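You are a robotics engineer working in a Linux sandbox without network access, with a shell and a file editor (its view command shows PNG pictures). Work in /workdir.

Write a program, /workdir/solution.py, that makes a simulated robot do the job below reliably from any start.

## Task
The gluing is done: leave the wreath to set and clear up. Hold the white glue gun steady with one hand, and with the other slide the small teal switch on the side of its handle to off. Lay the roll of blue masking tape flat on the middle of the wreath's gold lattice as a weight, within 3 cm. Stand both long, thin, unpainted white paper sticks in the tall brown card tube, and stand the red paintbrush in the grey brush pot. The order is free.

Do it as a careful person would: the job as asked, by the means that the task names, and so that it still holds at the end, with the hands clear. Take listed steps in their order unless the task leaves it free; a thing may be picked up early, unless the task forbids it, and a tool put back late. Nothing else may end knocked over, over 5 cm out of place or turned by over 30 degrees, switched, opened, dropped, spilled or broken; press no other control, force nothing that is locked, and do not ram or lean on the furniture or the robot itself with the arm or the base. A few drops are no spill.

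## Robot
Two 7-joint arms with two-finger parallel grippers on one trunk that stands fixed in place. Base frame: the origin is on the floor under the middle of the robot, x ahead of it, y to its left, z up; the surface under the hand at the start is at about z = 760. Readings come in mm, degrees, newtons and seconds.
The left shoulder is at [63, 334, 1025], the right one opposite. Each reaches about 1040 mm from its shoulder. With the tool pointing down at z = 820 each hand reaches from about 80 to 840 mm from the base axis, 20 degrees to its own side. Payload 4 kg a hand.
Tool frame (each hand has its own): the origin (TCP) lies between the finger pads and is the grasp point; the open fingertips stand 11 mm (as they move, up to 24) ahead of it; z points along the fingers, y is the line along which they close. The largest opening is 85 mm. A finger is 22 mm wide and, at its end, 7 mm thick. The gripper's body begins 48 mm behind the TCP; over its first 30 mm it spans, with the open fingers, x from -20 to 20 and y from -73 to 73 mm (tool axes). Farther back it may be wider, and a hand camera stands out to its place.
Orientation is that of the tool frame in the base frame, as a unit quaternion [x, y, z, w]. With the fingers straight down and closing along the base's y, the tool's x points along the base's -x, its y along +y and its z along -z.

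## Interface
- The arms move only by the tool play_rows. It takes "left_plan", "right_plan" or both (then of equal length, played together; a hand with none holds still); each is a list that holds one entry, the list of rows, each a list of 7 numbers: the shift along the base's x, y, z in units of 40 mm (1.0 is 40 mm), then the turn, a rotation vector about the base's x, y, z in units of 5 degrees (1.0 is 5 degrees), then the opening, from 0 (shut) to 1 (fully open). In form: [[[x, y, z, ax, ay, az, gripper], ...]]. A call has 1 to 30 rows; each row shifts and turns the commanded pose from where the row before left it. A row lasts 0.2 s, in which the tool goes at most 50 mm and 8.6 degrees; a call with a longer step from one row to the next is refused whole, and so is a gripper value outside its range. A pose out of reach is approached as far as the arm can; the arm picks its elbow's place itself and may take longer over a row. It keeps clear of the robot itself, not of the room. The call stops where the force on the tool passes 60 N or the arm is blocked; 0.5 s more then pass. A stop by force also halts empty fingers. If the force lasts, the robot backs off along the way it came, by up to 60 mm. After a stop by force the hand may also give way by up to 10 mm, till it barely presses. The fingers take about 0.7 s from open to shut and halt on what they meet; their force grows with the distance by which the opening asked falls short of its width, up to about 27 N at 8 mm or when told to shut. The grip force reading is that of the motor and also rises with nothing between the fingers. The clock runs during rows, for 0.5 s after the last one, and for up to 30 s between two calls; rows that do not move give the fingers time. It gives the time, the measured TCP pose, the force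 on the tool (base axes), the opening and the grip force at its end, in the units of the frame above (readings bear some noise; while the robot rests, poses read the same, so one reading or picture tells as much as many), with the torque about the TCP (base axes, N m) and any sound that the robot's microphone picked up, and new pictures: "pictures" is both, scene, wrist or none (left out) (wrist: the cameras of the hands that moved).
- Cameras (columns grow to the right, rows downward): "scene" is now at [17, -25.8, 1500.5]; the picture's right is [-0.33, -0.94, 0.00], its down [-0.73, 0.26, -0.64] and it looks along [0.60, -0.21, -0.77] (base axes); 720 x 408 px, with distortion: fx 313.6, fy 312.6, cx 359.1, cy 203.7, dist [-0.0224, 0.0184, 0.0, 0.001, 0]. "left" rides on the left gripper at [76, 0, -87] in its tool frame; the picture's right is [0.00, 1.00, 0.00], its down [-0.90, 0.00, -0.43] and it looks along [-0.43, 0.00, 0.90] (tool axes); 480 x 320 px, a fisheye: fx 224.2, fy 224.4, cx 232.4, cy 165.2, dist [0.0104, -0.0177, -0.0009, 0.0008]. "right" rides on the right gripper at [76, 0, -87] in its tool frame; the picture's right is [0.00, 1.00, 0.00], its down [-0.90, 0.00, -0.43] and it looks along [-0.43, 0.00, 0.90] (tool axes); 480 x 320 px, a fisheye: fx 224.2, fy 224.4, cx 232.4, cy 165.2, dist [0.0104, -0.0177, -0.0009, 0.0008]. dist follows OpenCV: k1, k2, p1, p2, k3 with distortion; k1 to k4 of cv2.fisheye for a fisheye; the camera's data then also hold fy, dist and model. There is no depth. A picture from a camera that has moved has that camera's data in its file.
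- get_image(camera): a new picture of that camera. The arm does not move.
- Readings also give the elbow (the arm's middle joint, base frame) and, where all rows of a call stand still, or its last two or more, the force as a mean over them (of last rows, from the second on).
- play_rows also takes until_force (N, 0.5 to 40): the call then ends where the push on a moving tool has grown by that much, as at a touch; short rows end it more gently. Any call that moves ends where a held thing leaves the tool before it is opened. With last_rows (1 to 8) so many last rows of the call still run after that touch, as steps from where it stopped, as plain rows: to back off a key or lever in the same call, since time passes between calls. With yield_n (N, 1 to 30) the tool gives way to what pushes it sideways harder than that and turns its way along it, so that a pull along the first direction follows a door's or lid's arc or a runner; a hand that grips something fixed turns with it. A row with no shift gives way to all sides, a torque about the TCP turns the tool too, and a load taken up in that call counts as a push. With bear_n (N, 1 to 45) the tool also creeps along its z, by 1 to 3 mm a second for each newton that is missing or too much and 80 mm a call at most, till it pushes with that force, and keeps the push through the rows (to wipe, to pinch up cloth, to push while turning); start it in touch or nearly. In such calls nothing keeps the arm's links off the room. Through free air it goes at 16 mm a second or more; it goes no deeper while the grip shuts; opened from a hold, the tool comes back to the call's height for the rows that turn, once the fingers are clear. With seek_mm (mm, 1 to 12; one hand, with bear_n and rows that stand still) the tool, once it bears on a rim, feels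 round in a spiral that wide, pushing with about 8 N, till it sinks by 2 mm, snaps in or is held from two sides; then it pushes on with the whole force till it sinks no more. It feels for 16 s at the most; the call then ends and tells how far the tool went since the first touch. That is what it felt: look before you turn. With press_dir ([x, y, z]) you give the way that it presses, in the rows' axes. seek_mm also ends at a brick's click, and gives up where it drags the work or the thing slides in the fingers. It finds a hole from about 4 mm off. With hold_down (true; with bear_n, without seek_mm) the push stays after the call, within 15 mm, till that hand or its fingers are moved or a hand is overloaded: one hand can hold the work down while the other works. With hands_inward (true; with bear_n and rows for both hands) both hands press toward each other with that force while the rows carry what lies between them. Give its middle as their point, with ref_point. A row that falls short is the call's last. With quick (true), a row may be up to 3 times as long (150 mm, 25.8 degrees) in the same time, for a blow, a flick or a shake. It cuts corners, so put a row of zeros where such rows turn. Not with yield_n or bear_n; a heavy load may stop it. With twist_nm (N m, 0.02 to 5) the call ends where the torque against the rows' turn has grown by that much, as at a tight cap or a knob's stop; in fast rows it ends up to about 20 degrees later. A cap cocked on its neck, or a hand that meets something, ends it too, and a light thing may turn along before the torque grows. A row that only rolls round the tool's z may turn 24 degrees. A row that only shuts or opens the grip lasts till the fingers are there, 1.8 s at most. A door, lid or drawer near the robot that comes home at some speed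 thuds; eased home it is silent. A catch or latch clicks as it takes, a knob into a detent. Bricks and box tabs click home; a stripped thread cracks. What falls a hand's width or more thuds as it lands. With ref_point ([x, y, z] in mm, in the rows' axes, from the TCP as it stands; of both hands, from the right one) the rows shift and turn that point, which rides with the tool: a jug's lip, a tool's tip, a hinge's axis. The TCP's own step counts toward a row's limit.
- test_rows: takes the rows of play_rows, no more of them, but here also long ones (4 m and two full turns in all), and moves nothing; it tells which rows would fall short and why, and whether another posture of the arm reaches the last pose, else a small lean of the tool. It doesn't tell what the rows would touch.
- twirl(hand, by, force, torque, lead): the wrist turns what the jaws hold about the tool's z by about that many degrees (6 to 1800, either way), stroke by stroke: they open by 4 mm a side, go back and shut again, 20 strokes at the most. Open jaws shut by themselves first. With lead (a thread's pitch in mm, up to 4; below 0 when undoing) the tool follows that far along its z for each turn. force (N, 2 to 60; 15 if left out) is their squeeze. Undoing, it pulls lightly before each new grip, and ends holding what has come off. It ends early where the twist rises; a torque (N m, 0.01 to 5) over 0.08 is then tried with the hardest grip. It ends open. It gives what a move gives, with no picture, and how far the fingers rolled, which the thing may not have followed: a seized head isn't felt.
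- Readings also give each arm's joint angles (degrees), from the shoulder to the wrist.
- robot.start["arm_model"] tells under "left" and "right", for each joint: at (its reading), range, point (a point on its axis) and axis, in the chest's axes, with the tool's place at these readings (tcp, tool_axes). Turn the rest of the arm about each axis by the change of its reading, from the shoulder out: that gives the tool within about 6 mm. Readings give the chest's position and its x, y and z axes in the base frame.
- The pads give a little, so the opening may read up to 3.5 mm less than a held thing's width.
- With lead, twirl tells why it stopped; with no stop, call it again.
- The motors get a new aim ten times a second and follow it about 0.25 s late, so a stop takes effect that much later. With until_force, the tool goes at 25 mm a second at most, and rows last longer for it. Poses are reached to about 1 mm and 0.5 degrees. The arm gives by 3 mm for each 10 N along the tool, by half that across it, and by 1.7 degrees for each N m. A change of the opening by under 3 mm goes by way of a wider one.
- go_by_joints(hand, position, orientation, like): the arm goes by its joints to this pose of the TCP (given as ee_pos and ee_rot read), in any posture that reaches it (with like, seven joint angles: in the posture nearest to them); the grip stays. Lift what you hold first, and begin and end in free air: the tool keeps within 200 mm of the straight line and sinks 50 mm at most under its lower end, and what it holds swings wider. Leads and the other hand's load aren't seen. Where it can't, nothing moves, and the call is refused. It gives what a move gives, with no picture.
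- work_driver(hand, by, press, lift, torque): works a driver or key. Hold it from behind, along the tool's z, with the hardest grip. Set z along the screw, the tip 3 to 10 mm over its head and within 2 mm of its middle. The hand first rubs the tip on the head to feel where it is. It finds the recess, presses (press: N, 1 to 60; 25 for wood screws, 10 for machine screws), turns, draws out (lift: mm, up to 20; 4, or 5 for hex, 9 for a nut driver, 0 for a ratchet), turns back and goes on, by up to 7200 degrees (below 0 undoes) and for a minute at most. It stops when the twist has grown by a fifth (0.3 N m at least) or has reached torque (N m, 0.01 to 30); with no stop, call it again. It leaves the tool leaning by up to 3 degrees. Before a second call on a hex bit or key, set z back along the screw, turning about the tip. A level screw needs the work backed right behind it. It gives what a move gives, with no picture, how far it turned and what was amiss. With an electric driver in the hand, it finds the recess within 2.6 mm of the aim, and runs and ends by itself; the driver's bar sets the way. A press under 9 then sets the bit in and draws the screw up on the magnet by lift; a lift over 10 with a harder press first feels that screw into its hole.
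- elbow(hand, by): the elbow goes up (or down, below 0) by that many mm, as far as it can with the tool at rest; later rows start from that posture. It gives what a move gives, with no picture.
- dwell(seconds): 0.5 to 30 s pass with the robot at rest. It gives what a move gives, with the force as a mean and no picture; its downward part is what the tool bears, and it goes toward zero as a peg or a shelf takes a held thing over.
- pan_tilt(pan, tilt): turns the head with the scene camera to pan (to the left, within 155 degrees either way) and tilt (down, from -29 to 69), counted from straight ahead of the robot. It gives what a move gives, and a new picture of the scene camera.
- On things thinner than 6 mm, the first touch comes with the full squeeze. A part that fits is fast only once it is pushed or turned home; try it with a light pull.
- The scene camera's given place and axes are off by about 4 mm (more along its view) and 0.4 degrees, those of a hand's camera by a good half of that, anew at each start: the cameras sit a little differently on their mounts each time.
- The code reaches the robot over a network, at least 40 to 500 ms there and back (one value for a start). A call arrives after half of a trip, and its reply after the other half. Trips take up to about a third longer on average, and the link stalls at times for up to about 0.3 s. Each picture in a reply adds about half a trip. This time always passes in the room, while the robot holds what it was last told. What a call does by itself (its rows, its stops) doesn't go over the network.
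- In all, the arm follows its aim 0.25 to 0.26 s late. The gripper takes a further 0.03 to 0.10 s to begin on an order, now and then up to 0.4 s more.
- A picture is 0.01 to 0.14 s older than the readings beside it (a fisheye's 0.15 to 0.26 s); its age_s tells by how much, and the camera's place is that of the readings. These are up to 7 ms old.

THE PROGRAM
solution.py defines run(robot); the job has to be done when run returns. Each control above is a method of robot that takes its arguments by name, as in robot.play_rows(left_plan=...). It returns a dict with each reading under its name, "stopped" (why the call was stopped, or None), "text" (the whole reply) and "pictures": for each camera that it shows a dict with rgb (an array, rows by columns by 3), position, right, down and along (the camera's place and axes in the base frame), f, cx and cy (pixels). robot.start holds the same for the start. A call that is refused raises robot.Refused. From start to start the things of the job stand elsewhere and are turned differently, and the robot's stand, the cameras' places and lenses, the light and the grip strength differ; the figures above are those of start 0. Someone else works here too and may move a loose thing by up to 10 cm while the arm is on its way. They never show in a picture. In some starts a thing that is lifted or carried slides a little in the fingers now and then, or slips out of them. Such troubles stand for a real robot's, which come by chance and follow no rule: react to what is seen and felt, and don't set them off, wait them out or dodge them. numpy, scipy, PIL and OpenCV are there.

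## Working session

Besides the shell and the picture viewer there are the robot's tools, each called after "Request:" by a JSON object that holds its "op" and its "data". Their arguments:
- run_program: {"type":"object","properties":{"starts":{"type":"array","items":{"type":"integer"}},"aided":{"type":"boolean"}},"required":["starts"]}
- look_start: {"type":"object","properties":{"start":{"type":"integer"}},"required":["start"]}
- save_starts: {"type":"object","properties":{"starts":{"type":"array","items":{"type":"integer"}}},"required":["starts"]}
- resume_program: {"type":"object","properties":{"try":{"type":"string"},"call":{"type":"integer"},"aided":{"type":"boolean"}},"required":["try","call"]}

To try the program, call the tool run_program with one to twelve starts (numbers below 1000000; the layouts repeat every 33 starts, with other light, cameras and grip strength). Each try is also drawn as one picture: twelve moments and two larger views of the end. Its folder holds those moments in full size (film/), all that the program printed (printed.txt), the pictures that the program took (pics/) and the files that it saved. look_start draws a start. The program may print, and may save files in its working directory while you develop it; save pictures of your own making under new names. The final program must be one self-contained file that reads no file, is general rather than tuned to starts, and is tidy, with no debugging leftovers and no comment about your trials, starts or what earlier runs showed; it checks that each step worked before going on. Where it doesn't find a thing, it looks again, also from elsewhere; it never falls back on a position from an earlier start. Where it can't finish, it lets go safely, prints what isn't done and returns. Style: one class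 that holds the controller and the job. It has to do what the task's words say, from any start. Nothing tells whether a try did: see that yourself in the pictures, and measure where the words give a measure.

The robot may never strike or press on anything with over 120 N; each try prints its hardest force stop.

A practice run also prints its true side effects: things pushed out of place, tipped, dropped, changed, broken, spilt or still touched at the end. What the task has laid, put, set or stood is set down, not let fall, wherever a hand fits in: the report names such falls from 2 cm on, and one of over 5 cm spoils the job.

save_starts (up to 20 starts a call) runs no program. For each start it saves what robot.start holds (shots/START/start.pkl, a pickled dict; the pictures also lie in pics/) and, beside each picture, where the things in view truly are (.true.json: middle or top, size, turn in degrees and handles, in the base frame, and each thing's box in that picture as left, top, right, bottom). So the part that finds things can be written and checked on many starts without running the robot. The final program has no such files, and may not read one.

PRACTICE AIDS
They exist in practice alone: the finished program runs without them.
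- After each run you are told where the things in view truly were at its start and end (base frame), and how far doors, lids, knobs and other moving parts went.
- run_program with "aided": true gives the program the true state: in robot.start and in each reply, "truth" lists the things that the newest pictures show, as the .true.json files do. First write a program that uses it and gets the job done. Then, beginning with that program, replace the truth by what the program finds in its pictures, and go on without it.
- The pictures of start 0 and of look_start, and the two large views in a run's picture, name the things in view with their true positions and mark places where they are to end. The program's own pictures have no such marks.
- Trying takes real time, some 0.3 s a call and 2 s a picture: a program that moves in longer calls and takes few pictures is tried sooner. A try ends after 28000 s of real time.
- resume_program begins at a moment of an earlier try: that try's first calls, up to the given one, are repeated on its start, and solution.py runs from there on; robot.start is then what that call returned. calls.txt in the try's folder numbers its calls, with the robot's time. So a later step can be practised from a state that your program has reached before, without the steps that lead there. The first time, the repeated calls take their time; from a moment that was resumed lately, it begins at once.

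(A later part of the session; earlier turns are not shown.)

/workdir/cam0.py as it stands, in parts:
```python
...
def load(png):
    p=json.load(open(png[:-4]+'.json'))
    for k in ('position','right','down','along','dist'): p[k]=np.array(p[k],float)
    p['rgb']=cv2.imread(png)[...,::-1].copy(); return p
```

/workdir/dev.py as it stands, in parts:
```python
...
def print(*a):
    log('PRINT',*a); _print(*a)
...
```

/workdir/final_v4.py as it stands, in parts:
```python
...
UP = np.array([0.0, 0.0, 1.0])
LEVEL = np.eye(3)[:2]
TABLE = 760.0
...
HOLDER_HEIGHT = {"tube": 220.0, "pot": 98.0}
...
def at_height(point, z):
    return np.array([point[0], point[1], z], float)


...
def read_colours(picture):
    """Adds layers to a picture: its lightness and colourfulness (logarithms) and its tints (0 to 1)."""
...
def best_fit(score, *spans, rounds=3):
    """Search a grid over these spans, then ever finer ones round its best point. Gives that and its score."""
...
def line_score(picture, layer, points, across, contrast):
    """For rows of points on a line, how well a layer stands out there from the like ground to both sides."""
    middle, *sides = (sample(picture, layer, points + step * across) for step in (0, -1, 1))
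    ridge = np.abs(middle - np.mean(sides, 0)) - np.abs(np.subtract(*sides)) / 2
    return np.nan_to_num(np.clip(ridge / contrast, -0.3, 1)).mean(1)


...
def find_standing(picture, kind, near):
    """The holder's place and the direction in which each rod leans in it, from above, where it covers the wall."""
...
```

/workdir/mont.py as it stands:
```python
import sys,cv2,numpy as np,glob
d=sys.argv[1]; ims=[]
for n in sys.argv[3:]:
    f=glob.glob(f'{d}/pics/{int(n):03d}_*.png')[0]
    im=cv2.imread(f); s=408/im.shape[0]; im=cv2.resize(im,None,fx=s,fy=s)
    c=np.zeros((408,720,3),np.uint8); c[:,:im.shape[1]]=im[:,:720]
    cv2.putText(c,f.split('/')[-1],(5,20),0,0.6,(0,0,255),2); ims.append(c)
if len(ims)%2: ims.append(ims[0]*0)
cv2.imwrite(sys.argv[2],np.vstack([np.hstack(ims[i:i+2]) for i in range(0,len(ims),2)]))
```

Request:
{"op": "run_program", "data": {"starts": [1051,1052,1053,1054,1055,1056,1057,1058,1059,1060]}}

```text
start 1051: the program ran to its end; ended at 460 s after 207 calls; force stops 0; side effects: none; picture: runs/034_start1051/film.png
truly, at the start (base frame, mm): glue gun middle [628.0, 336.0, 779.0], turned -89.0 degrees; masking tape middle [871.0, -282.0, 772.0], turned -135.0 degrees; lattice top [834.0, 62.0, 788.0], turned -90.0 degrees; unpainted paper stick middle [350.0, -133.0, 763.0], turned 98.0 degrees; tall card tube middle [463.0, -359.0, 870.0], turned 126.0 degrees; unpainted paper stick middle [480.0, 0.0, 763.0], turned -90.0 degrees; art brush middle [567.0, 40.0, 765.0], turned 89.0 degrees; brush pot middle [398.0, 554.0, 809.0], turned -58.0 degrees
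truly, at the end (base frame, mm): glue gun middle [629.0, 333.0, 779.0], turned -87.0 degrees; masking tape middle [842.0, 58.0, 801.0], turned -103.0 degrees; lattice top [834.0, 62.0, 788.0], turned -90.0 degrees; unpainted paper stick middle [454.0, -390.0, 970.0], turned -87.0 degrees; tall card tube middle [463.0, -359.0, 870.0], turned 126.0 degrees; unpainted paper stick middle [461.0, -390.0, 968.0], turned -87.0 degrees; art brush middle [382.0, 579.0, 856.0], turned 122.0 degrees; brush pot middle [398.0, 554.0, 809.0], turned -58.0 degrees
truly, parts that move: first fern leaf middle turns from -60 (shut) to 60 (open) degrees: 0 at the start, 0 to 0 on the way, 0 at the end; first fern leaf tip turns from -60 (shut) to 60 (open) degrees: -0 at the start, -0 to -0 on the way, -0 at the end; third fern leaf middle turns from -60 (shut) to 60 (open) degrees: 0 at the start, 0 to 0 on the way, 0 at the end; second fern leaf tip turns from -60 (shut) to 60 (open) degrees: -0 at the start, -0 to -0 on the way, -0 at the end; glue gun trigger turns from 0 (shut) to 20 (open) degrees: -0 at the start, -0 to -0 on the way, -0 at the end; glue gun switch slides from 0 (shut) to 7 (open) mm: 7 at the start, -0 to 7 on the way, -0 at the end; fitted glue stick slides from 0 (shut) to 88 (open) mm: 22 at the start, 22 to 22 on the way, 22 at the end; wire stand turns from 0 (shut) to 115 (open) degrees: 0 at the start, 0 to 0 on the way, 0 at the end
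All done.

start 1052: the program ran to its end; ended at 461 s after 231 calls; force stops 0; side effects: none; picture: runs/034_start1052/film.png
truly, at the start (base frame, mm): glue gun middle [628.0, 286.0, 779.0], turned -89.0 degrees; masking tape middle [680.0, -300.0, 772.0], turned -90.0 degrees; lattice top [834.0, 12.0, 788.0], turned -90.0 degrees; unpainted paper stick middle [356.0, 14.0, 763.0], turned -69.0 degrees; tall card tube middle [330.0, -362.0, 870.0], turned -171.0 degrees; unpainted paper stick middle [494.0, -63.0, 763.0], turned -83.0 degrees; art brush middle [589.0, -177.0, 765.0], turned 89.0 degrees; brush pot middle [380.0, 314.0, 809.0], turned 28.0 degrees
truly, at the end (base frame, mm): glue gun middle [630.0, 286.0, 778.0], turned -86.0 degrees; masking tape middle [841.0, 9.0, 801.0], turned -55.0 degrees; lattice top [834.0, 12.0, 788.0], turned -90.0 degrees; unpainted paper stick middle [306.0, -383.0, 969.0], turned -119.0 degrees; tall card tube middle [330.0, -362.0, 870.0], turned -171.0 degrees; unpainted paper stick middle [312.0, -388.0, 968.0], turned -119.0 degrees; art brush middle [367.0, 340.0, 857.0], turned 118.0 degrees; brush pot middle [380.0, 314.0, 809.0], turned 28.0 degrees
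truly, parts that move: first fern leaf tip turns from -60 (shut) to 60 (open) degrees: -0 at the start, -0 to -0 on the way, -0 at the end; first fern leaf middle turns from -60 (shut) to 60 (open) degrees: 0 at the start, 0 to 0 on the way, 0 at the end; second fern leaf tip turns from -60 (shut) to 60 (open) degrees: -0 at the start, -0 to -0 on the way, -0 at the end; glue gun trigger turns from 0 (shut) to 20 (open) degrees: -0 at the start, -0 to -0 on the way, -0 at the end; glue gun switch slides from 0 (shut) to 7 (open) mm: 7 at the start, -0 to 7 on the way, -0 at the end; wire stand turns from 0 (shut) to 115 (open) degrees: 0 at the start, 0 to 0 on the way, 0 at the end; fitted glue stick slides from 0 (shut) to 88 (open) mm: 22 at the start, 22 to 22 on the way, 22 at the end; wire hanging loop turns from 0 (shut) to 120 (open) degrees: -0 at the start, -0 to -0 on the way, -0 at the end
weight_lattice: the tape isn't where it was
All done.

start 1053: the program ran to its end; ended at 499 s after 225 calls; force stops 0; side effects: none; picture: runs/034_start1053/film.png
truly, at the start (base frame, mm): glue gun middle [628.0, 286.0, 779.0], turned -89.0 degrees; masking tape middle [843.0, -342.0, 772.0], turned 105.0 degrees; lattice top [834.0, 12.0, 788.0], turned -90.0 degrees; unpainted paper stick middle [370.0, -91.0, 763.0], turned 92.0 degrees; tall card tube middle [513.0, -397.0, 870.0], turned 157.0 degrees; unpainted paper stick middle [441.0, 20.0, 763.0], turned -92.0 degrees; art brush middle [486.0, 18.0, 765.0], turned 94.0 degrees; brush pot middle [404.0, 470.0, 809.0], turned -34.0 degrees
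truly, at the end (base frame, mm): glue gun middle [630.0, 289.0, 778.0], turned -88.0 degrees; masking tape middle [842.0, 13.0, 801.0], turned 141.0 degrees; lattice top [834.0, 12.0, 788.0], turned -90.0 degrees; unpainted paper stick middle [534.0, -373.0, 969.0], turned -108.0 degrees; tall card tube middle [513.0, -397.0, 870.0], turned 157.0 degrees; unpainted paper stick middle [529.0, -370.0, 968.0], turned -114.0 degrees; art brush middle [376.0, 421.0, 876.0], turned -122.0 degrees; brush pot middle [404.0, 470.0, 809.0], turned -34.0 degrees
truly, parts that move: first fern leaf tip turns from -60 (shut) to 60 (open) degrees: -0 at the start, -0 to -0 on the way, -0 at the end; first fern leaf middle turns from -60 (shut) to 60 (open) degrees: 0 at the start, 0 to 0 on the way, 0 at the end; second fern leaf tip turns from -60 (shut) to 60 (open) degrees: -0 at the start, -0 to -0 on the way, -0 at the end; second fern leaf middle turns from -60 (shut) to 60 (open) degrees: -0 at the start, -0 to -0 on the way, -0 at the end; third fern leaf middle turns from -60 (shut) to 60 (open) degrees: 0 at the start, 0 to 0 on the way, 0 at the end; glue gun trigger turns from 0 (shut) to 20 (open) degrees: -0 at the start, -0 to -0 on the way, -0 at the end; fitted glue stick slides from 0 (shut) to 88 (open) mm: 22 at the start, 22 to 22 on the way, 22 at the end; glue gun switch slides from 0 (shut) to 7 (open) mm: 7 at the start, -0 to 7 on the way, -0 at the end
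stand_rods: the stick is held at the wrong place
All done.

start 1054: the program ran to its end; ended at 437 s after 225 calls; force stops 0; side effects: none; picture: runs/034_start1054/film.png
truly, at the start (base frame, mm): glue gun middle [628.0, 286.0, 779.0], turned -89.0 degrees; masking tape middle [868.0, -335.0, 772.0], turned -66.0 degrees; lattice top [834.0, 12.0, 788.0], turned -90.0 degrees; unpainted paper stick middle [392.0, 73.0, 763.0], turned 83.0 degrees; tall card tube middle [421.0, -346.0, 870.0], turned -15.0 degrees; unpainted paper stick middle [480.0, -50.0, 763.0], turned -90.0 degrees; art brush middle [537.0, 65.0, 765.0], turned -100.0 degrees; brush pot middle [425.0, 399.0, 809.0], turned -155.0 degrees
truly, at the end (base frame, mm): glue gun middle [630.0, 287.0, 778.0], turned -86.0 degrees; masking tape middle [840.0, 18.0, 801.0], turned -44.0 degrees; lattice top [834.0, 12.0, 788.0], turned -90.0 degrees; unpainted paper stick middle [418.0, -376.0, 967.0], turned 73.0 degrees; tall card tube middle [421.0, -346.0, 870.0], turned -15.0 degrees; unpainted paper stick middle [423.0, -378.0, 969.0], turned -111.0 degrees; art brush middle [429.0, 370.0, 857.0], turned -79.0 degrees; brush pot middle [425.0, 399.0, 809.0], turned -155.0 degrees
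truly, parts that move: first fern leaf tip turns from -60 (shut) to 60 (open) degrees: -0 at the start, -0 to -0 on the way, -0 at the end; first fern leaf middle turns from -60 (shut) to 60 (open) degrees: 0 at the start, 0 to 0 on the way, 0 at the end; second fern leaf tip turns from -60 (shut) to 60 (open) degrees: -0 at the start, -0 to -0 on the way, -0 at the end; second fern leaf middle turns from -60 (shut) to 60 (open) degrees: -0 at the start, -0 to -0 on the way, -0 at the end; fitted glue stick slides from 0 (shut) to 88 (open) mm: 22 at the start, 22 to 22 on the way, 22 at the end; glue gun trigger turns from 0 (shut) to 20 (open) degrees: -0 at the start, -0 to -0 on the way, -0 at the end; glue gun switch slides from 0 (shut) to 7 (open) mm: 7 at the start, -0 to 7 on the way, -0 at the end; wire stand turns from 0 (shut) to 115 (open) degrees: 0 at the start, 0 to 0 on the way, 0 at the end
weight_lattice: the tape isn't where it was
All done.

start 1055: the program ran to its end; ended at 452 s after 218 calls; force stops 0; side effects: none; picture: runs/034_start1055/film.png
truly, at the start (base frame, mm): glue gun middle [578.0, 286.0, 779.0], turned -89.0 degrees; masking tape middle [805.0, -351.0, 772.0], turned 53.0 degrees; lattice top [784.0, 12.0, 788.0], turned -90.0 degrees; unpainted paper stick middle [360.0, -50.0, 763.0], turned -90.0 degrees; tall card tube middle [365.0, -557.0, 870.0], turned -139.0 degrees; unpainted paper stick middle [283.0, -136.0, 763.0], turned 101.0 degrees; art brush middle [500.0, -201.0, 765.0], turned -83.0 degrees; brush pot middle [337.0, 262.0, 809.0], turned 31.0 degrees
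truly, at the end (base frame, mm): glue gun middle [579.0, 283.0, 779.0], turned -87.0 degrees; glue gun switch middle [591.0, 339.0, 792.0], slid to -0.0 (shut 0.0, open 7.0); masking tape middle [794.0, 9.0, 801.0], turned 78.0 degrees; lattice top [784.0, 12.0, 788.0], turned -90.0 degrees; unpainted paper stick middle [393.0, -543.0, 968.0], turned -146.0 degrees; tall card tube middle [365.0, -557.0, 870.0], turned -139.0 degrees; unpainted paper stick middle [397.0, -549.0, 969.0], turned 41.0 degrees; art brush middle [322.0, 288.0, 857.0], turned 131.0 degrees; brush pot middle [337.0, 262.0, 809.0], turned 31.0 degrees
truly, parts that move: first fern leaf tip turns from -60 (shut) to 60 (open) degrees: -0 at the start, -0 to -0 on the way, -0 at the end; first fern leaf middle turns from -60 (shut) to 60 (open) degrees: 0 at the start, 0 to 0 on the way, 0 at the end; second fern leaf tip turns from -60 (shut) to 60 (open) degrees: -0 at the start, -0 to -0 on the way, -0 at the end; second fern leaf middle turns from -60 (shut) to 60 (open) degrees: -0 at the start, -0 to -0 on the way, -0 at the end; glue gun trigger turns from 0 (shut) to 20 (open) degrees: -0 at the start, -0 to -0 on the way, -0 at the end; fitted glue stick slides from 0 (shut) to 88 (open) mm: 22 at the start, 22 to 22 on the way, 22 at the end; glue gun switch slides from 0 (shut) to 7 (open) mm: 7 at the start, -0 to 7 on the way, -0 at the end; wire stand turns from 0 (shut) to 115 (open) degrees: 0 at the start, 0 to 0 on the way, 0 at the end
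All done.

start 1056: the program ran to its end; ended at 450 s after 221 calls; force stops 0; side effects: none; picture: runs/034_start1056/film.png
truly, at the start (base frame, mm): glue gun middle [628.0, 236.0, 779.0], turned -89.0 degrees; masking tape middle [759.0, -330.0, 772.0], turned 86.0 degrees; lattice top [834.0, -38.0, 788.0], turned -90.0 degrees; unpainted paper stick middle [418.0, -127.0, 763.0], turned 78.0 degrees; tall card tube middle [508.0, -456.0, 870.0], turned -165.0 degrees; unpainted paper stick middle [480.0, -100.0, 763.0], turned -90.0 degrees; art brush middle [573.0, -265.0, 765.0], turned -54.0 degrees; brush pot middle [347.0, 162.0, 809.0], turned 179.0 degrees
truly, at the end (base frame, mm): glue gun middle [630.0, 237.0, 778.0], turned -86.0 degrees; masking tape middle [848.0, -36.0, 801.0], turned 121.0 degrees; lattice top [834.0, -38.0, 788.0], turned -90.0 degrees; unpainted paper stick middle [539.0, -448.0, 969.0], turned 49.0 degrees; tall card tube middle [508.0, -456.0, 870.0], turned -165.0 degrees; unpainted paper stick middle [533.0, -438.0, 966.0], turned 41.0 degrees; art brush middle [323.0, 180.0, 857.0], turned 132.0 degrees; brush pot middle [347.0, 162.0, 809.0], turned 179.0 degrees
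truly, parts that move: first fern leaf middle turns from -60 (shut) to 60 (open) degrees: 0 at the start, 0 to 0 on the way, 0 at the end; first fern leaf tip turns from -60 (shut) to 60 (open) degrees: -0 at the start, -0 to -0 on the way, -0 at the end; fitted glue stick slides from 0 (shut) to 88 (open) mm: 22 at the start, 22 to 22 on the way, 22 at the end; glue gun trigger turns from 0 (shut) to 20 (open) degrees: -0 at the start, -0 to -0 on the way, -0 at the end; wire stand turns from 0 (shut) to 115 (open) degrees: 0 at the start, 0 to 0 on the way, 0 at the end; glue gun switch slides from 0 (shut) to 7 (open) mm: 7 at the start, -0 to 7 on the way, -0 at the end; wire hanging loop turns from 0 (shut) to 120 (open) degrees: -0 at the start, -0 to -0 on the way, -0 at the end; second fern leaf middle turns from -60 (shut) to 60 (open) degrees: -0 at the start, -0 to -0 on the way, -0 at the end
weight_lattice: the tape isn't where it was
All done.

start 1057: the program ran to its end; ended at 480 s after 234 calls; force stops 0; side effects: none; picture: runs/034_start1057/film.png
truly, at the start (base frame, mm): glue gun middle [578.0, 336.0, 779.0], turned -89.0 degrees; masking tape middle [676.0, -259.0, 772.0], turned 175.0 degrees; lattice top [784.0, 62.0, 788.0], turned -90.0 degrees; unpainted paper stick middle [405.0, 137.0, 763.0], turned 104.0 degrees; tall card tube middle [368.0, -278.0, 870.0], turned 107.0 degrees; unpainted paper stick middle [263.0, 50.0, 763.0], turned 87.0 degrees; art brush middle [545.0, -177.0, 765.0], turned 87.0 degrees; brush pot middle [398.0, 404.0, 809.0], turned 115.0 degrees
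truly, at the end (base frame, mm): glue gun middle [578.0, 333.0, 779.0], turned -87.0 degrees; masking tape middle [788.0, 53.0, 801.0], turned -108.0 degrees; lattice top [784.0, 62.0, 788.0], turned -90.0 degrees; unpainted paper stick middle [354.0, -305.0, 967.0], turned 61.0 degrees; tall card tube middle [368.0, -278.0, 870.0], turned 107.0 degrees; unpainted paper stick middle [348.0, -303.0, 969.0], turned 69.0 degrees; art brush middle [386.0, 432.0, 856.0], turned 117.0 degrees; brush pot middle [398.0, 404.0, 809.0], turned 115.0 degrees
truly, parts that move: first fern leaf middle turns from -60 (shut) to 60 (open) degrees: 0 at the start, 0 to 0 on the way, 0 at the end; second fern leaf middle turns from -60 (shut) to 60 (open) degrees: -0 at the start, -0 to -0 on the way, -0 at the end; first fern leaf tip turns from -60 (shut) to 60 (open) degrees: -0 at the start, -0 to -0 on the way, -0 at the end; third fern leaf middle turns from -60 (shut) to 60 (open) degrees: 0 at the start, 0 to 0 on the way, 0 at the end; second fern leaf tip turns from -60 (shut) to 60 (open) degrees: -0 at the start, -0 to -0 on the way, -0 at the end; third fern leaf tip turns from -60 (shut) to 60 (open) degrees: -0 at the start, -0 to -0 on the way, -0 at the end; glue gun trigger turns from 0 (shut) to 20 (open) degrees: -0 at the start, -0 to -0 on the way, -0 at the end; glue gun switch slides from 0 (shut) to 7 (open) mm: 7 at the start, -0 to 7 on the way, -0 at the end
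weight_lattice: the right hand has lost what it held
stand_rods: the fingers missed the brush
All done.

start 1058: the program ran to its end; ended at 446 s after 210 calls; force stops 0; side effects: none; picture: runs/034_start1058/film.png
truly, at the start (base frame, mm): glue gun middle [678.0, 336.0, 779.0], turned -89.0 degrees; masking tape middle [880.0, -294.0, 772.0], turned 166.0 degrees; lattice top [884.0, 62.0, 788.0], turned -90.0 degrees; unpainted paper stick middle [459.0, -60.0, 763.0], turned -76.0 degrees; tall card tube middle [479.0, -391.0, 870.0], turned 61.0 degrees; unpainted paper stick middle [530.0, 0.0, 763.0], turned -90.0 degrees; art brush middle [593.0, 87.0, 765.0], turned -89.0 degrees; brush pot middle [442.0, 505.0, 809.0], turned 169.0 degrees
truly, at the end (base frame, mm): glue gun middle [678.0, 335.0, 779.0], turned -89.0 degrees; glue gun switch middle [691.0, 391.0, 792.0], slid to -0.0 (shut 0.0, open 7.0); masking tape middle [893.0, 66.0, 801.0], turned -153.0 degrees; lattice top [884.0, 62.0, 788.0], turned -90.0 degrees; unpainted paper stick middle [499.0, -368.0, 968.0], turned -120.0 degrees; tall card tube middle [479.0, -391.0, 870.0], turned 61.0 degrees; unpainted paper stick middle [504.0, -371.0, 969.0], turned -121.0 degrees; art brush middle [453.0, 477.0, 857.0], turned -58.0 degrees; brush pot middle [442.0, 505.0, 809.0], turned 169.0 degrees
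truly, parts that move: first fern leaf tip turns from -60 (shut) to 60 (open) degrees: -0 at the start, -0 to -0 on the way, -0 at the end; first fern leaf middle turns from -60 (shut) to 60 (open) degrees: 0 at the start, 0 to 0 on the way, 0 at the end; glue gun trigger turns from 0 (shut) to 20 (open) degrees: -0 at the start, -0 to -0 on the way, -0 at the end; wire stand turns from 0 (shut) to 115 (open) degrees: 0 at the start, 0 to 0 on the way, 0 at the end; glue gun switch slides from 0 (shut) to 7 (open) mm: 7 at the start, -0 to 7 on the way, -0 at the end; fitted glue stick slides from 0 (shut) to 88 (open) mm: 22 at the start, 22 to 22 on the way, 22 at the end; wire hanging loop turns from 0 (shut) to 120 (open) degrees: -0 at the start, -0 to -0 on the way, -0 at the end; second fern leaf tip turns from -60 (shut) to 60 (open) degrees: -0 at the start, -0 to -0 on the way, -0 at the end
All done.

start 1059: the program ran to its end; ended at 423 s after 230 calls; force stops 0; side effects: none; picture: runs/034_start1059/film.png
truly, at the start (base frame, mm): glue gun middle [628.0, 236.0, 779.0], turned -89.0 degrees; masking tape middle [875.0, -367.0, 772.0], turned 160.0 degrees; lattice top [834.0, -38.0, 788.0], turned -90.0 degrees; unpainted paper stick middle [391.0, -175.0, 763.0], turned 110.0 degrees; tall card tube middle [562.0, -290.0, 870.0], turned 114.0 degrees; unpainted paper stick middle [480.0, -99.0, 763.0], turned -90.0 degrees; art brush middle [543.0, -107.0, 765.0], turned 101.0 degrees; brush pot middle [365.0, 355.0, 809.0], turned -50.0 degrees
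truly, at the end (base frame, mm): glue gun middle [629.0, 233.0, 779.0], turned -86.0 degrees; masking tape middle [834.0, -42.0, 801.0], turned -177.0 degrees; lattice top [834.0, -38.0, 788.0], turned -90.0 degrees; unpainted paper stick middle [565.0, -258.0, 970.0], turned 69.0 degrees; tall card tube middle [562.0, -290.0, 870.0], turned 114.0 degrees; unpainted paper stick middle [570.0, -260.0, 968.0], turned -111.0 degrees; art brush middle [345.0, 378.0, 857.0], turned 122.0 degrees; brush pot middle [365.0, 355.0, 809.0], turned -50.0 degrees
truly, parts that move: first fern leaf middle turns from -60 (shut) to 60 (open) degrees: 0 at the start, 0 to 0 on the way, 0 at the end; first fern leaf tip turns from -60 (shut) to 60 (open) degrees: -0 at the start, -0 to -0 on the way, -0 at the end; glue gun trigger turns from 0 (shut) to 20 (open) degrees: -0 at the start, -0 to -0 on the way, -0 at the end; glue gun switch slides from 0 (shut) to 7 (open) mm: 7 at the start, -0 to 7 on the way, -0 at the end; fitted glue stick slides from 0 (shut) to 88 (open) mm: 22 at the start, 22 to 22 on the way, 22 at the end; wire stand turns from 0 (shut) to 115 (open) degrees: 0 at the start, 0 to 0 on the way, 0 at the end; wire hanging loop turns from 0 (shut) to 120 (open) degrees: -0 at the start, -0 to -0 on the way, -0 at the end; second fern leaf middle turns from -60 (shut) to 60 (open) degrees: -0 at the start, -0 to -0 on the way, -0 at the end
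stand_rods: the brush is held at the wrong place
All done.

start 1060: the program ran to its end; ended at 424 s after 213 calls; force stops 0; side effects: none; picture: runs/034_start1060/film.png
truly, at the start (base frame, mm): glue gun middle [578.0, 286.0, 779.0], turned -89.0 degrees; masking tape middle [766.0, -358.0, 772.0], turned 79.0 degrees; lattice top [784.0, 12.0, 788.0], turned -90.0 degrees; unpainted paper stick middle [291.0, -175.0, 763.0], turned 96.0 degrees; tall card tube middle [389.0, -520.0, 870.0], turned 62.0 degrees; unpainted paper stick middle [397.0, 86.0, 763.0], turned 87.0 degrees; art brush middle [537.0, -37.0, 765.0], turned 122.0 degrees; brush pot middle [307.0, 275.0, 809.0], turned 69.0 degrees
truly, at the end (base frame, mm): glue gun middle [580.0, 284.0, 778.0], turned -86.0 degrees; glue gun switch middle [591.0, 341.0, 792.0], slid to -0.0 (shut 0.0, open 7.0); masking tape middle [789.0, 16.0, 801.0], turned 116.0 degrees; lattice top [784.0, 12.0, 788.0], turned -90.0 degrees; unpainted paper stick middle [411.0, -498.0, 969.0], turned 47.0 degrees; tall card tube middle [389.0, -520.0, 870.0], turned 62.0 degrees; unpainted paper stick middle [416.0, -503.0, 970.0], turned 56.0 degrees; art brush middle [289.0, 299.0, 857.0], turned 131.0 degrees; brush pot middle [307.0, 275.0, 809.0], turned 69.0 degrees
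truly, parts that move: first fern leaf tip turns from -60 (shut) to 60 (open) degrees: -0 at the start, -0 to -0 on the way, -0 at the end; first fern leaf middle turns from -60 (shut) to 60 (open) degrees: 0 at the start, 0 to 0 on the way, 0 at the end; second fern leaf tip turns from -60 (shut) to 60 (open) degrees: -0 at the start, -0 to -0 on the way, -0 at the end; second fern leaf middle turns from -60 (shut) to 60 (open) degrees: -0 at the start, -0 to -0 on the way, -0 at the end; third fern leaf middle turns from -60 (shut) to 60 (open) degrees: 0 at the start, 0 to 0 on the way, 0 at the end; glue gun trigger turns from 0 (shut) to 20 (open) degrees: -0 at the start, -0 to -0 on the way, -0 at the end; fitted glue stick slides from 0 (shut) to 88 (open) mm: 22 at the start, 22 to 22 on the way, 22 at the end; glue gun switch slides from 0 (shut) to 7 (open) mm: 7 at the start, -0 to 7 on the way, -0 at the end
All done.
```

View /workdir/runs/034_start1053/film.png

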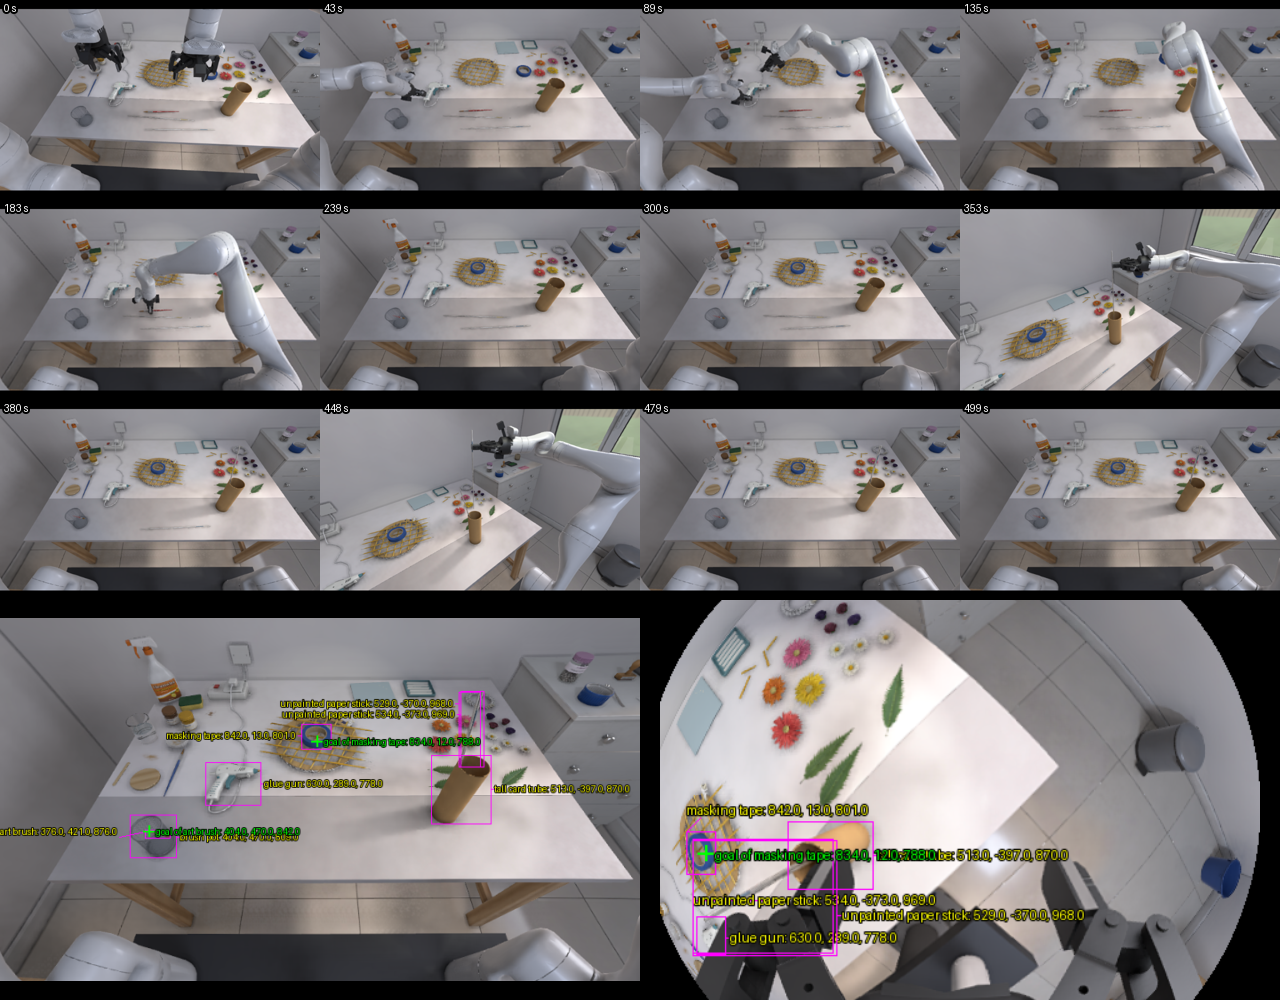

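```bash
cd /workdir; ls runs/034_start1053/pics | grep png | tr '\n' ' '; sed -n 66,118p runs/034_start1053/calls.txt | tr '\n' ';'
```

```text
000_left.png 000_right.png 000_scene.png 010_scene.png 011_scene.png 022_left.png 025_left.png 029_left.png 037_right.png 040_right.png 050_right.png 053_right.png 066_scene.png 067_scene.png 074_right.png 080_right.png 086_right.png 095_scene.png 096_scene.png 097_scene.png 098_scene.png 104_right.png 113_right.png 119_scene.png 120_scene.png 127_scene.png 128_scene.png 134_left.png 137_scene.png 138_scene.png 144_right.png 156_right.png 159_right.png 169_scene.png 170_scene.png 175_right.png 184_right.png 192_scene.png 193_scene.png 195_scene.png 196_scene.png 206_scene.png 207_scene.png 211_right.png 219_right.png 231_right.png 239_scene.png 240_scene.png 242_scene.png 243_scene.png 252_scene.png 253_scene.png 257_right.png 260_scene.png 261_scene.png 66 139.3 s get_image;67 141.3 s play_rows;68 145.2 s play_rows;69 147.1 s play_rows;70 149.0 s play_rows;71 151.5 s go_by_joints;72 153.9 s go_by_joints;73 155.3 s pan_tilt;74 155.9 s get_image;75 160.6 s pan_tilt;76 161.2 s get_image;77 166.4 s play_rows;78 169.4 s go_by_joints;79 171.9 s go_by_joints;80 173.3 s dwell;81 173.6 s get_image;82 175.9 s play_rows;83 180.9 s play_rows;84 183.3 s play_rows;85 184.4 s play_rows;86 186.2 s play_rows;87 188.3 s play_rows;88 189.7 s dwell;89 190.1 s get_image;90 194.1 s go_by_joints;91 197.0 s go_by_joints;92 199.4 s go_by_joints;93 200.5 s play_rows;94 202.4 s pan_tilt;95 203.0 s get_image;96 205.1 s play_rows;97 207.0 s play_rows;98 208.1 s play_rows;99 212.8 s go_by_joints;100 217.2 s go_by_joints;101 219.2 s pan_tilt;102 219.7 s get_image;103 225.6 s play_rows;104 228.1 s go_by_joints;105 230.6 s go_by_joints;106 231.9 s dwell;107 232.3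 s get_image;108 235.0 s go_by_joints;109 237.4 s go_by_joints;110 238.7 s pan_tilt;111 239.3 s get_image;112 246.6 s play_rows;113 249.8 s go_by_joints;114 252.4 s go_by_joints;115 253.7 s dwell;116 254.1 s get_image;117 256.9 s play_rows;118 262.0 s play_rows;
```

```bash
cd /workdir; python3 mont.py runs/034_start1053 m1.png 113 120 128 134; python3 - <<'E'
import cv2,numpy as np
a=cv2.imread('m1.png')
im=cv2.imread('runs/034_start1053/pics/261_scene.png')[170:300,110:260]; im=cv2.resize(im,(470,408),interpolation=cv2.INTER_CUBIC)
b=cv2.imread('runs/034_start1053/pics/134_left.png')[40:240,130:360]; b=cv2.resize(b,(470,408),interpolation=cv2.INTER_CUBIC)
row=np.zeros((408,1440,3),np.uint8); row[:,:470]=im; row[:,720:1190]=b
cv2.imwrite('m1.png',np.vstack([a,row]))
E
```

```text
(no output)
```

View /workdir/m1.png

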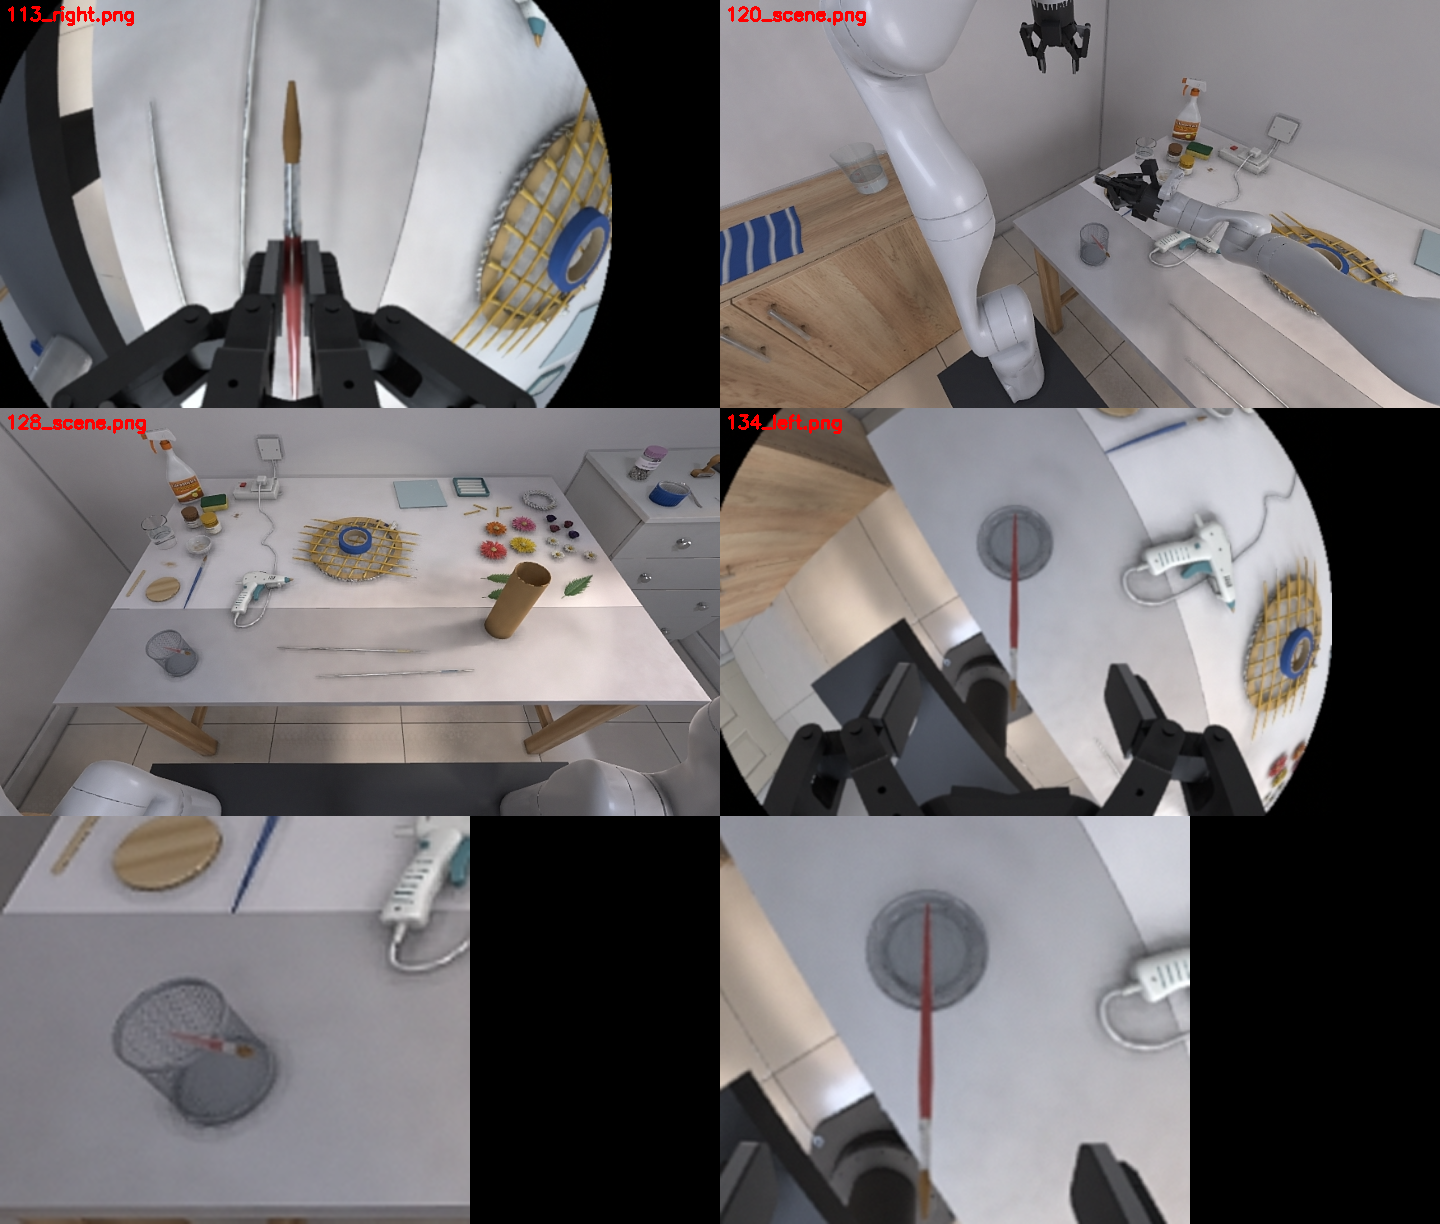

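```bash
cd /workdir; cp -r src src_v7; cat ed.py; cat > wedge.py <<'E'
import sys,glob,json,cv2,numpy as np,importlib.util,time
from multiprocessing import Pool
spec=importlib.util.spec_from_file_location('s','/workdir/final_v4.py'); S=importlib.util.module_from_spec(spec); spec.loader.exec_module(S)
globals().update({k:v for k,v in vars(S).items() if not k.startswith('__')})
def slant(picture, centre, facing):
    def lines(fits):
        facings, leans = np.radians(fits[:, :1]), np.radians(fits[:, 1:2])
        out = np.hstack([np.cos(facings), np.sin(facings)]) @ LEVEL
        across, along = np.cross(UP, out), np.sin(leans) * out + np.cos(leans) * UP
        half = np.sqrt(33.5 ** 2 - fits[:, 2:] ** 2)
        on_rim = centre + (HOLDER_HEIGHT["pot"] + 1) * UP + half * out + fits[:, 2:] * across
        return on_rim - 2 * half / np.sin(leans) * along, along, across
    def score(fits):
        foot, along, across = (part[:, None] for part in lines(fits))
        return sum(weight * line_score(picture, layer, foot + np.linspace(first, last, 16)[:, None] * along, 11 * across, 0.9)
                   for layer, first, last, weight in (("red", 40, 130, 0.5), ("red", 130, 168, 0.5), ("red", 174, 235, -0.8), ("tan", 196, 220, 0.5)))
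    fit, q = best_fit(score, facing + np.arange(-24, 25.0, 2), np.arange(24, 76.0, 2), np.arange(-16, 17.0, 4), rounds=2)
    foot, along, _ = lines(fit[None])
    return fit, q, foot[0] + 112.5 * along[0]
def job(f):
    j=json.load(open(f))
    p=read_colours({**j,'rgb':cv2.imread(f[:-5]+'.png')[...,::-1]})
    r=find_standing(p,'brush',at_height(j['position'],TABLE))
    if r is None or not r[1]: return f,None
    t=time.time(); fit,q,m=slant(p,r[0],r[1][0])
    return f,(r[0],r[1][0],fit,q,m,time.time()-t)
if __name__=='__main__':
    fs=[]
    for f in sorted(glob.glob('runs/0[2-9]*/pics/*_[lr]*.json')):
        j=json.load(open(f))
        if abs(j['position'][2]-1160)<3 and j['position'][1]>100: fs.append(f)
    with Pool(6) as P: R=P.map(job,fs)
    ok=[(f,r) for f,r in R if r]
    print(len(fs),len(ok),[f for f,r in R if not r][:10])
    L=np.array([r[2][1] for f,r in ok]); Q=np.array([r[3] for f,r in ok])
    print('lean',np.percentile(L,[0,5,50,95,99,100]).round(1),'q',np.percentile(Q,[0,5,50,100]).round(2),'t',np.mean([r[5] for f,r in ok]))
    for f,r in ok:
        if r[2][1]>38 or r[2][1]<29 or r[3]<0.75: print(f,r[0].round(),r[1],r[2].round(1),round(r[3],2),r[4].round())
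E
python3 wedge.py
```

```text
def sub(f,a,b):
    f='src/'+f; s=open(f).read(); assert s.count(a)==1,(f,a[:50],s.count(a)); open(f,'w').write(s.replace(a,b))
def between(f,a,b,new):
    f='src/'+f; s=open(f).read(); i=s.index(a); j=s.index(b,i); open(f,'w').write(s[:i]+new+s[j:])
96 94 ['runs/026_start1034/pics/099_right.json', 'runs/031_start1034/pics/099_right.json']
lean [33.1 33.6 34.2 35.1 36.4 50.9] q [1.27 1.32 1.39 1.43] t 0.3127798653663473
runs/034_start1053/pics/134_left.json [401. 471. 760.] -120.5 [-120.5   50.9    0. ] 1.4 [373. 424. 875.]
```

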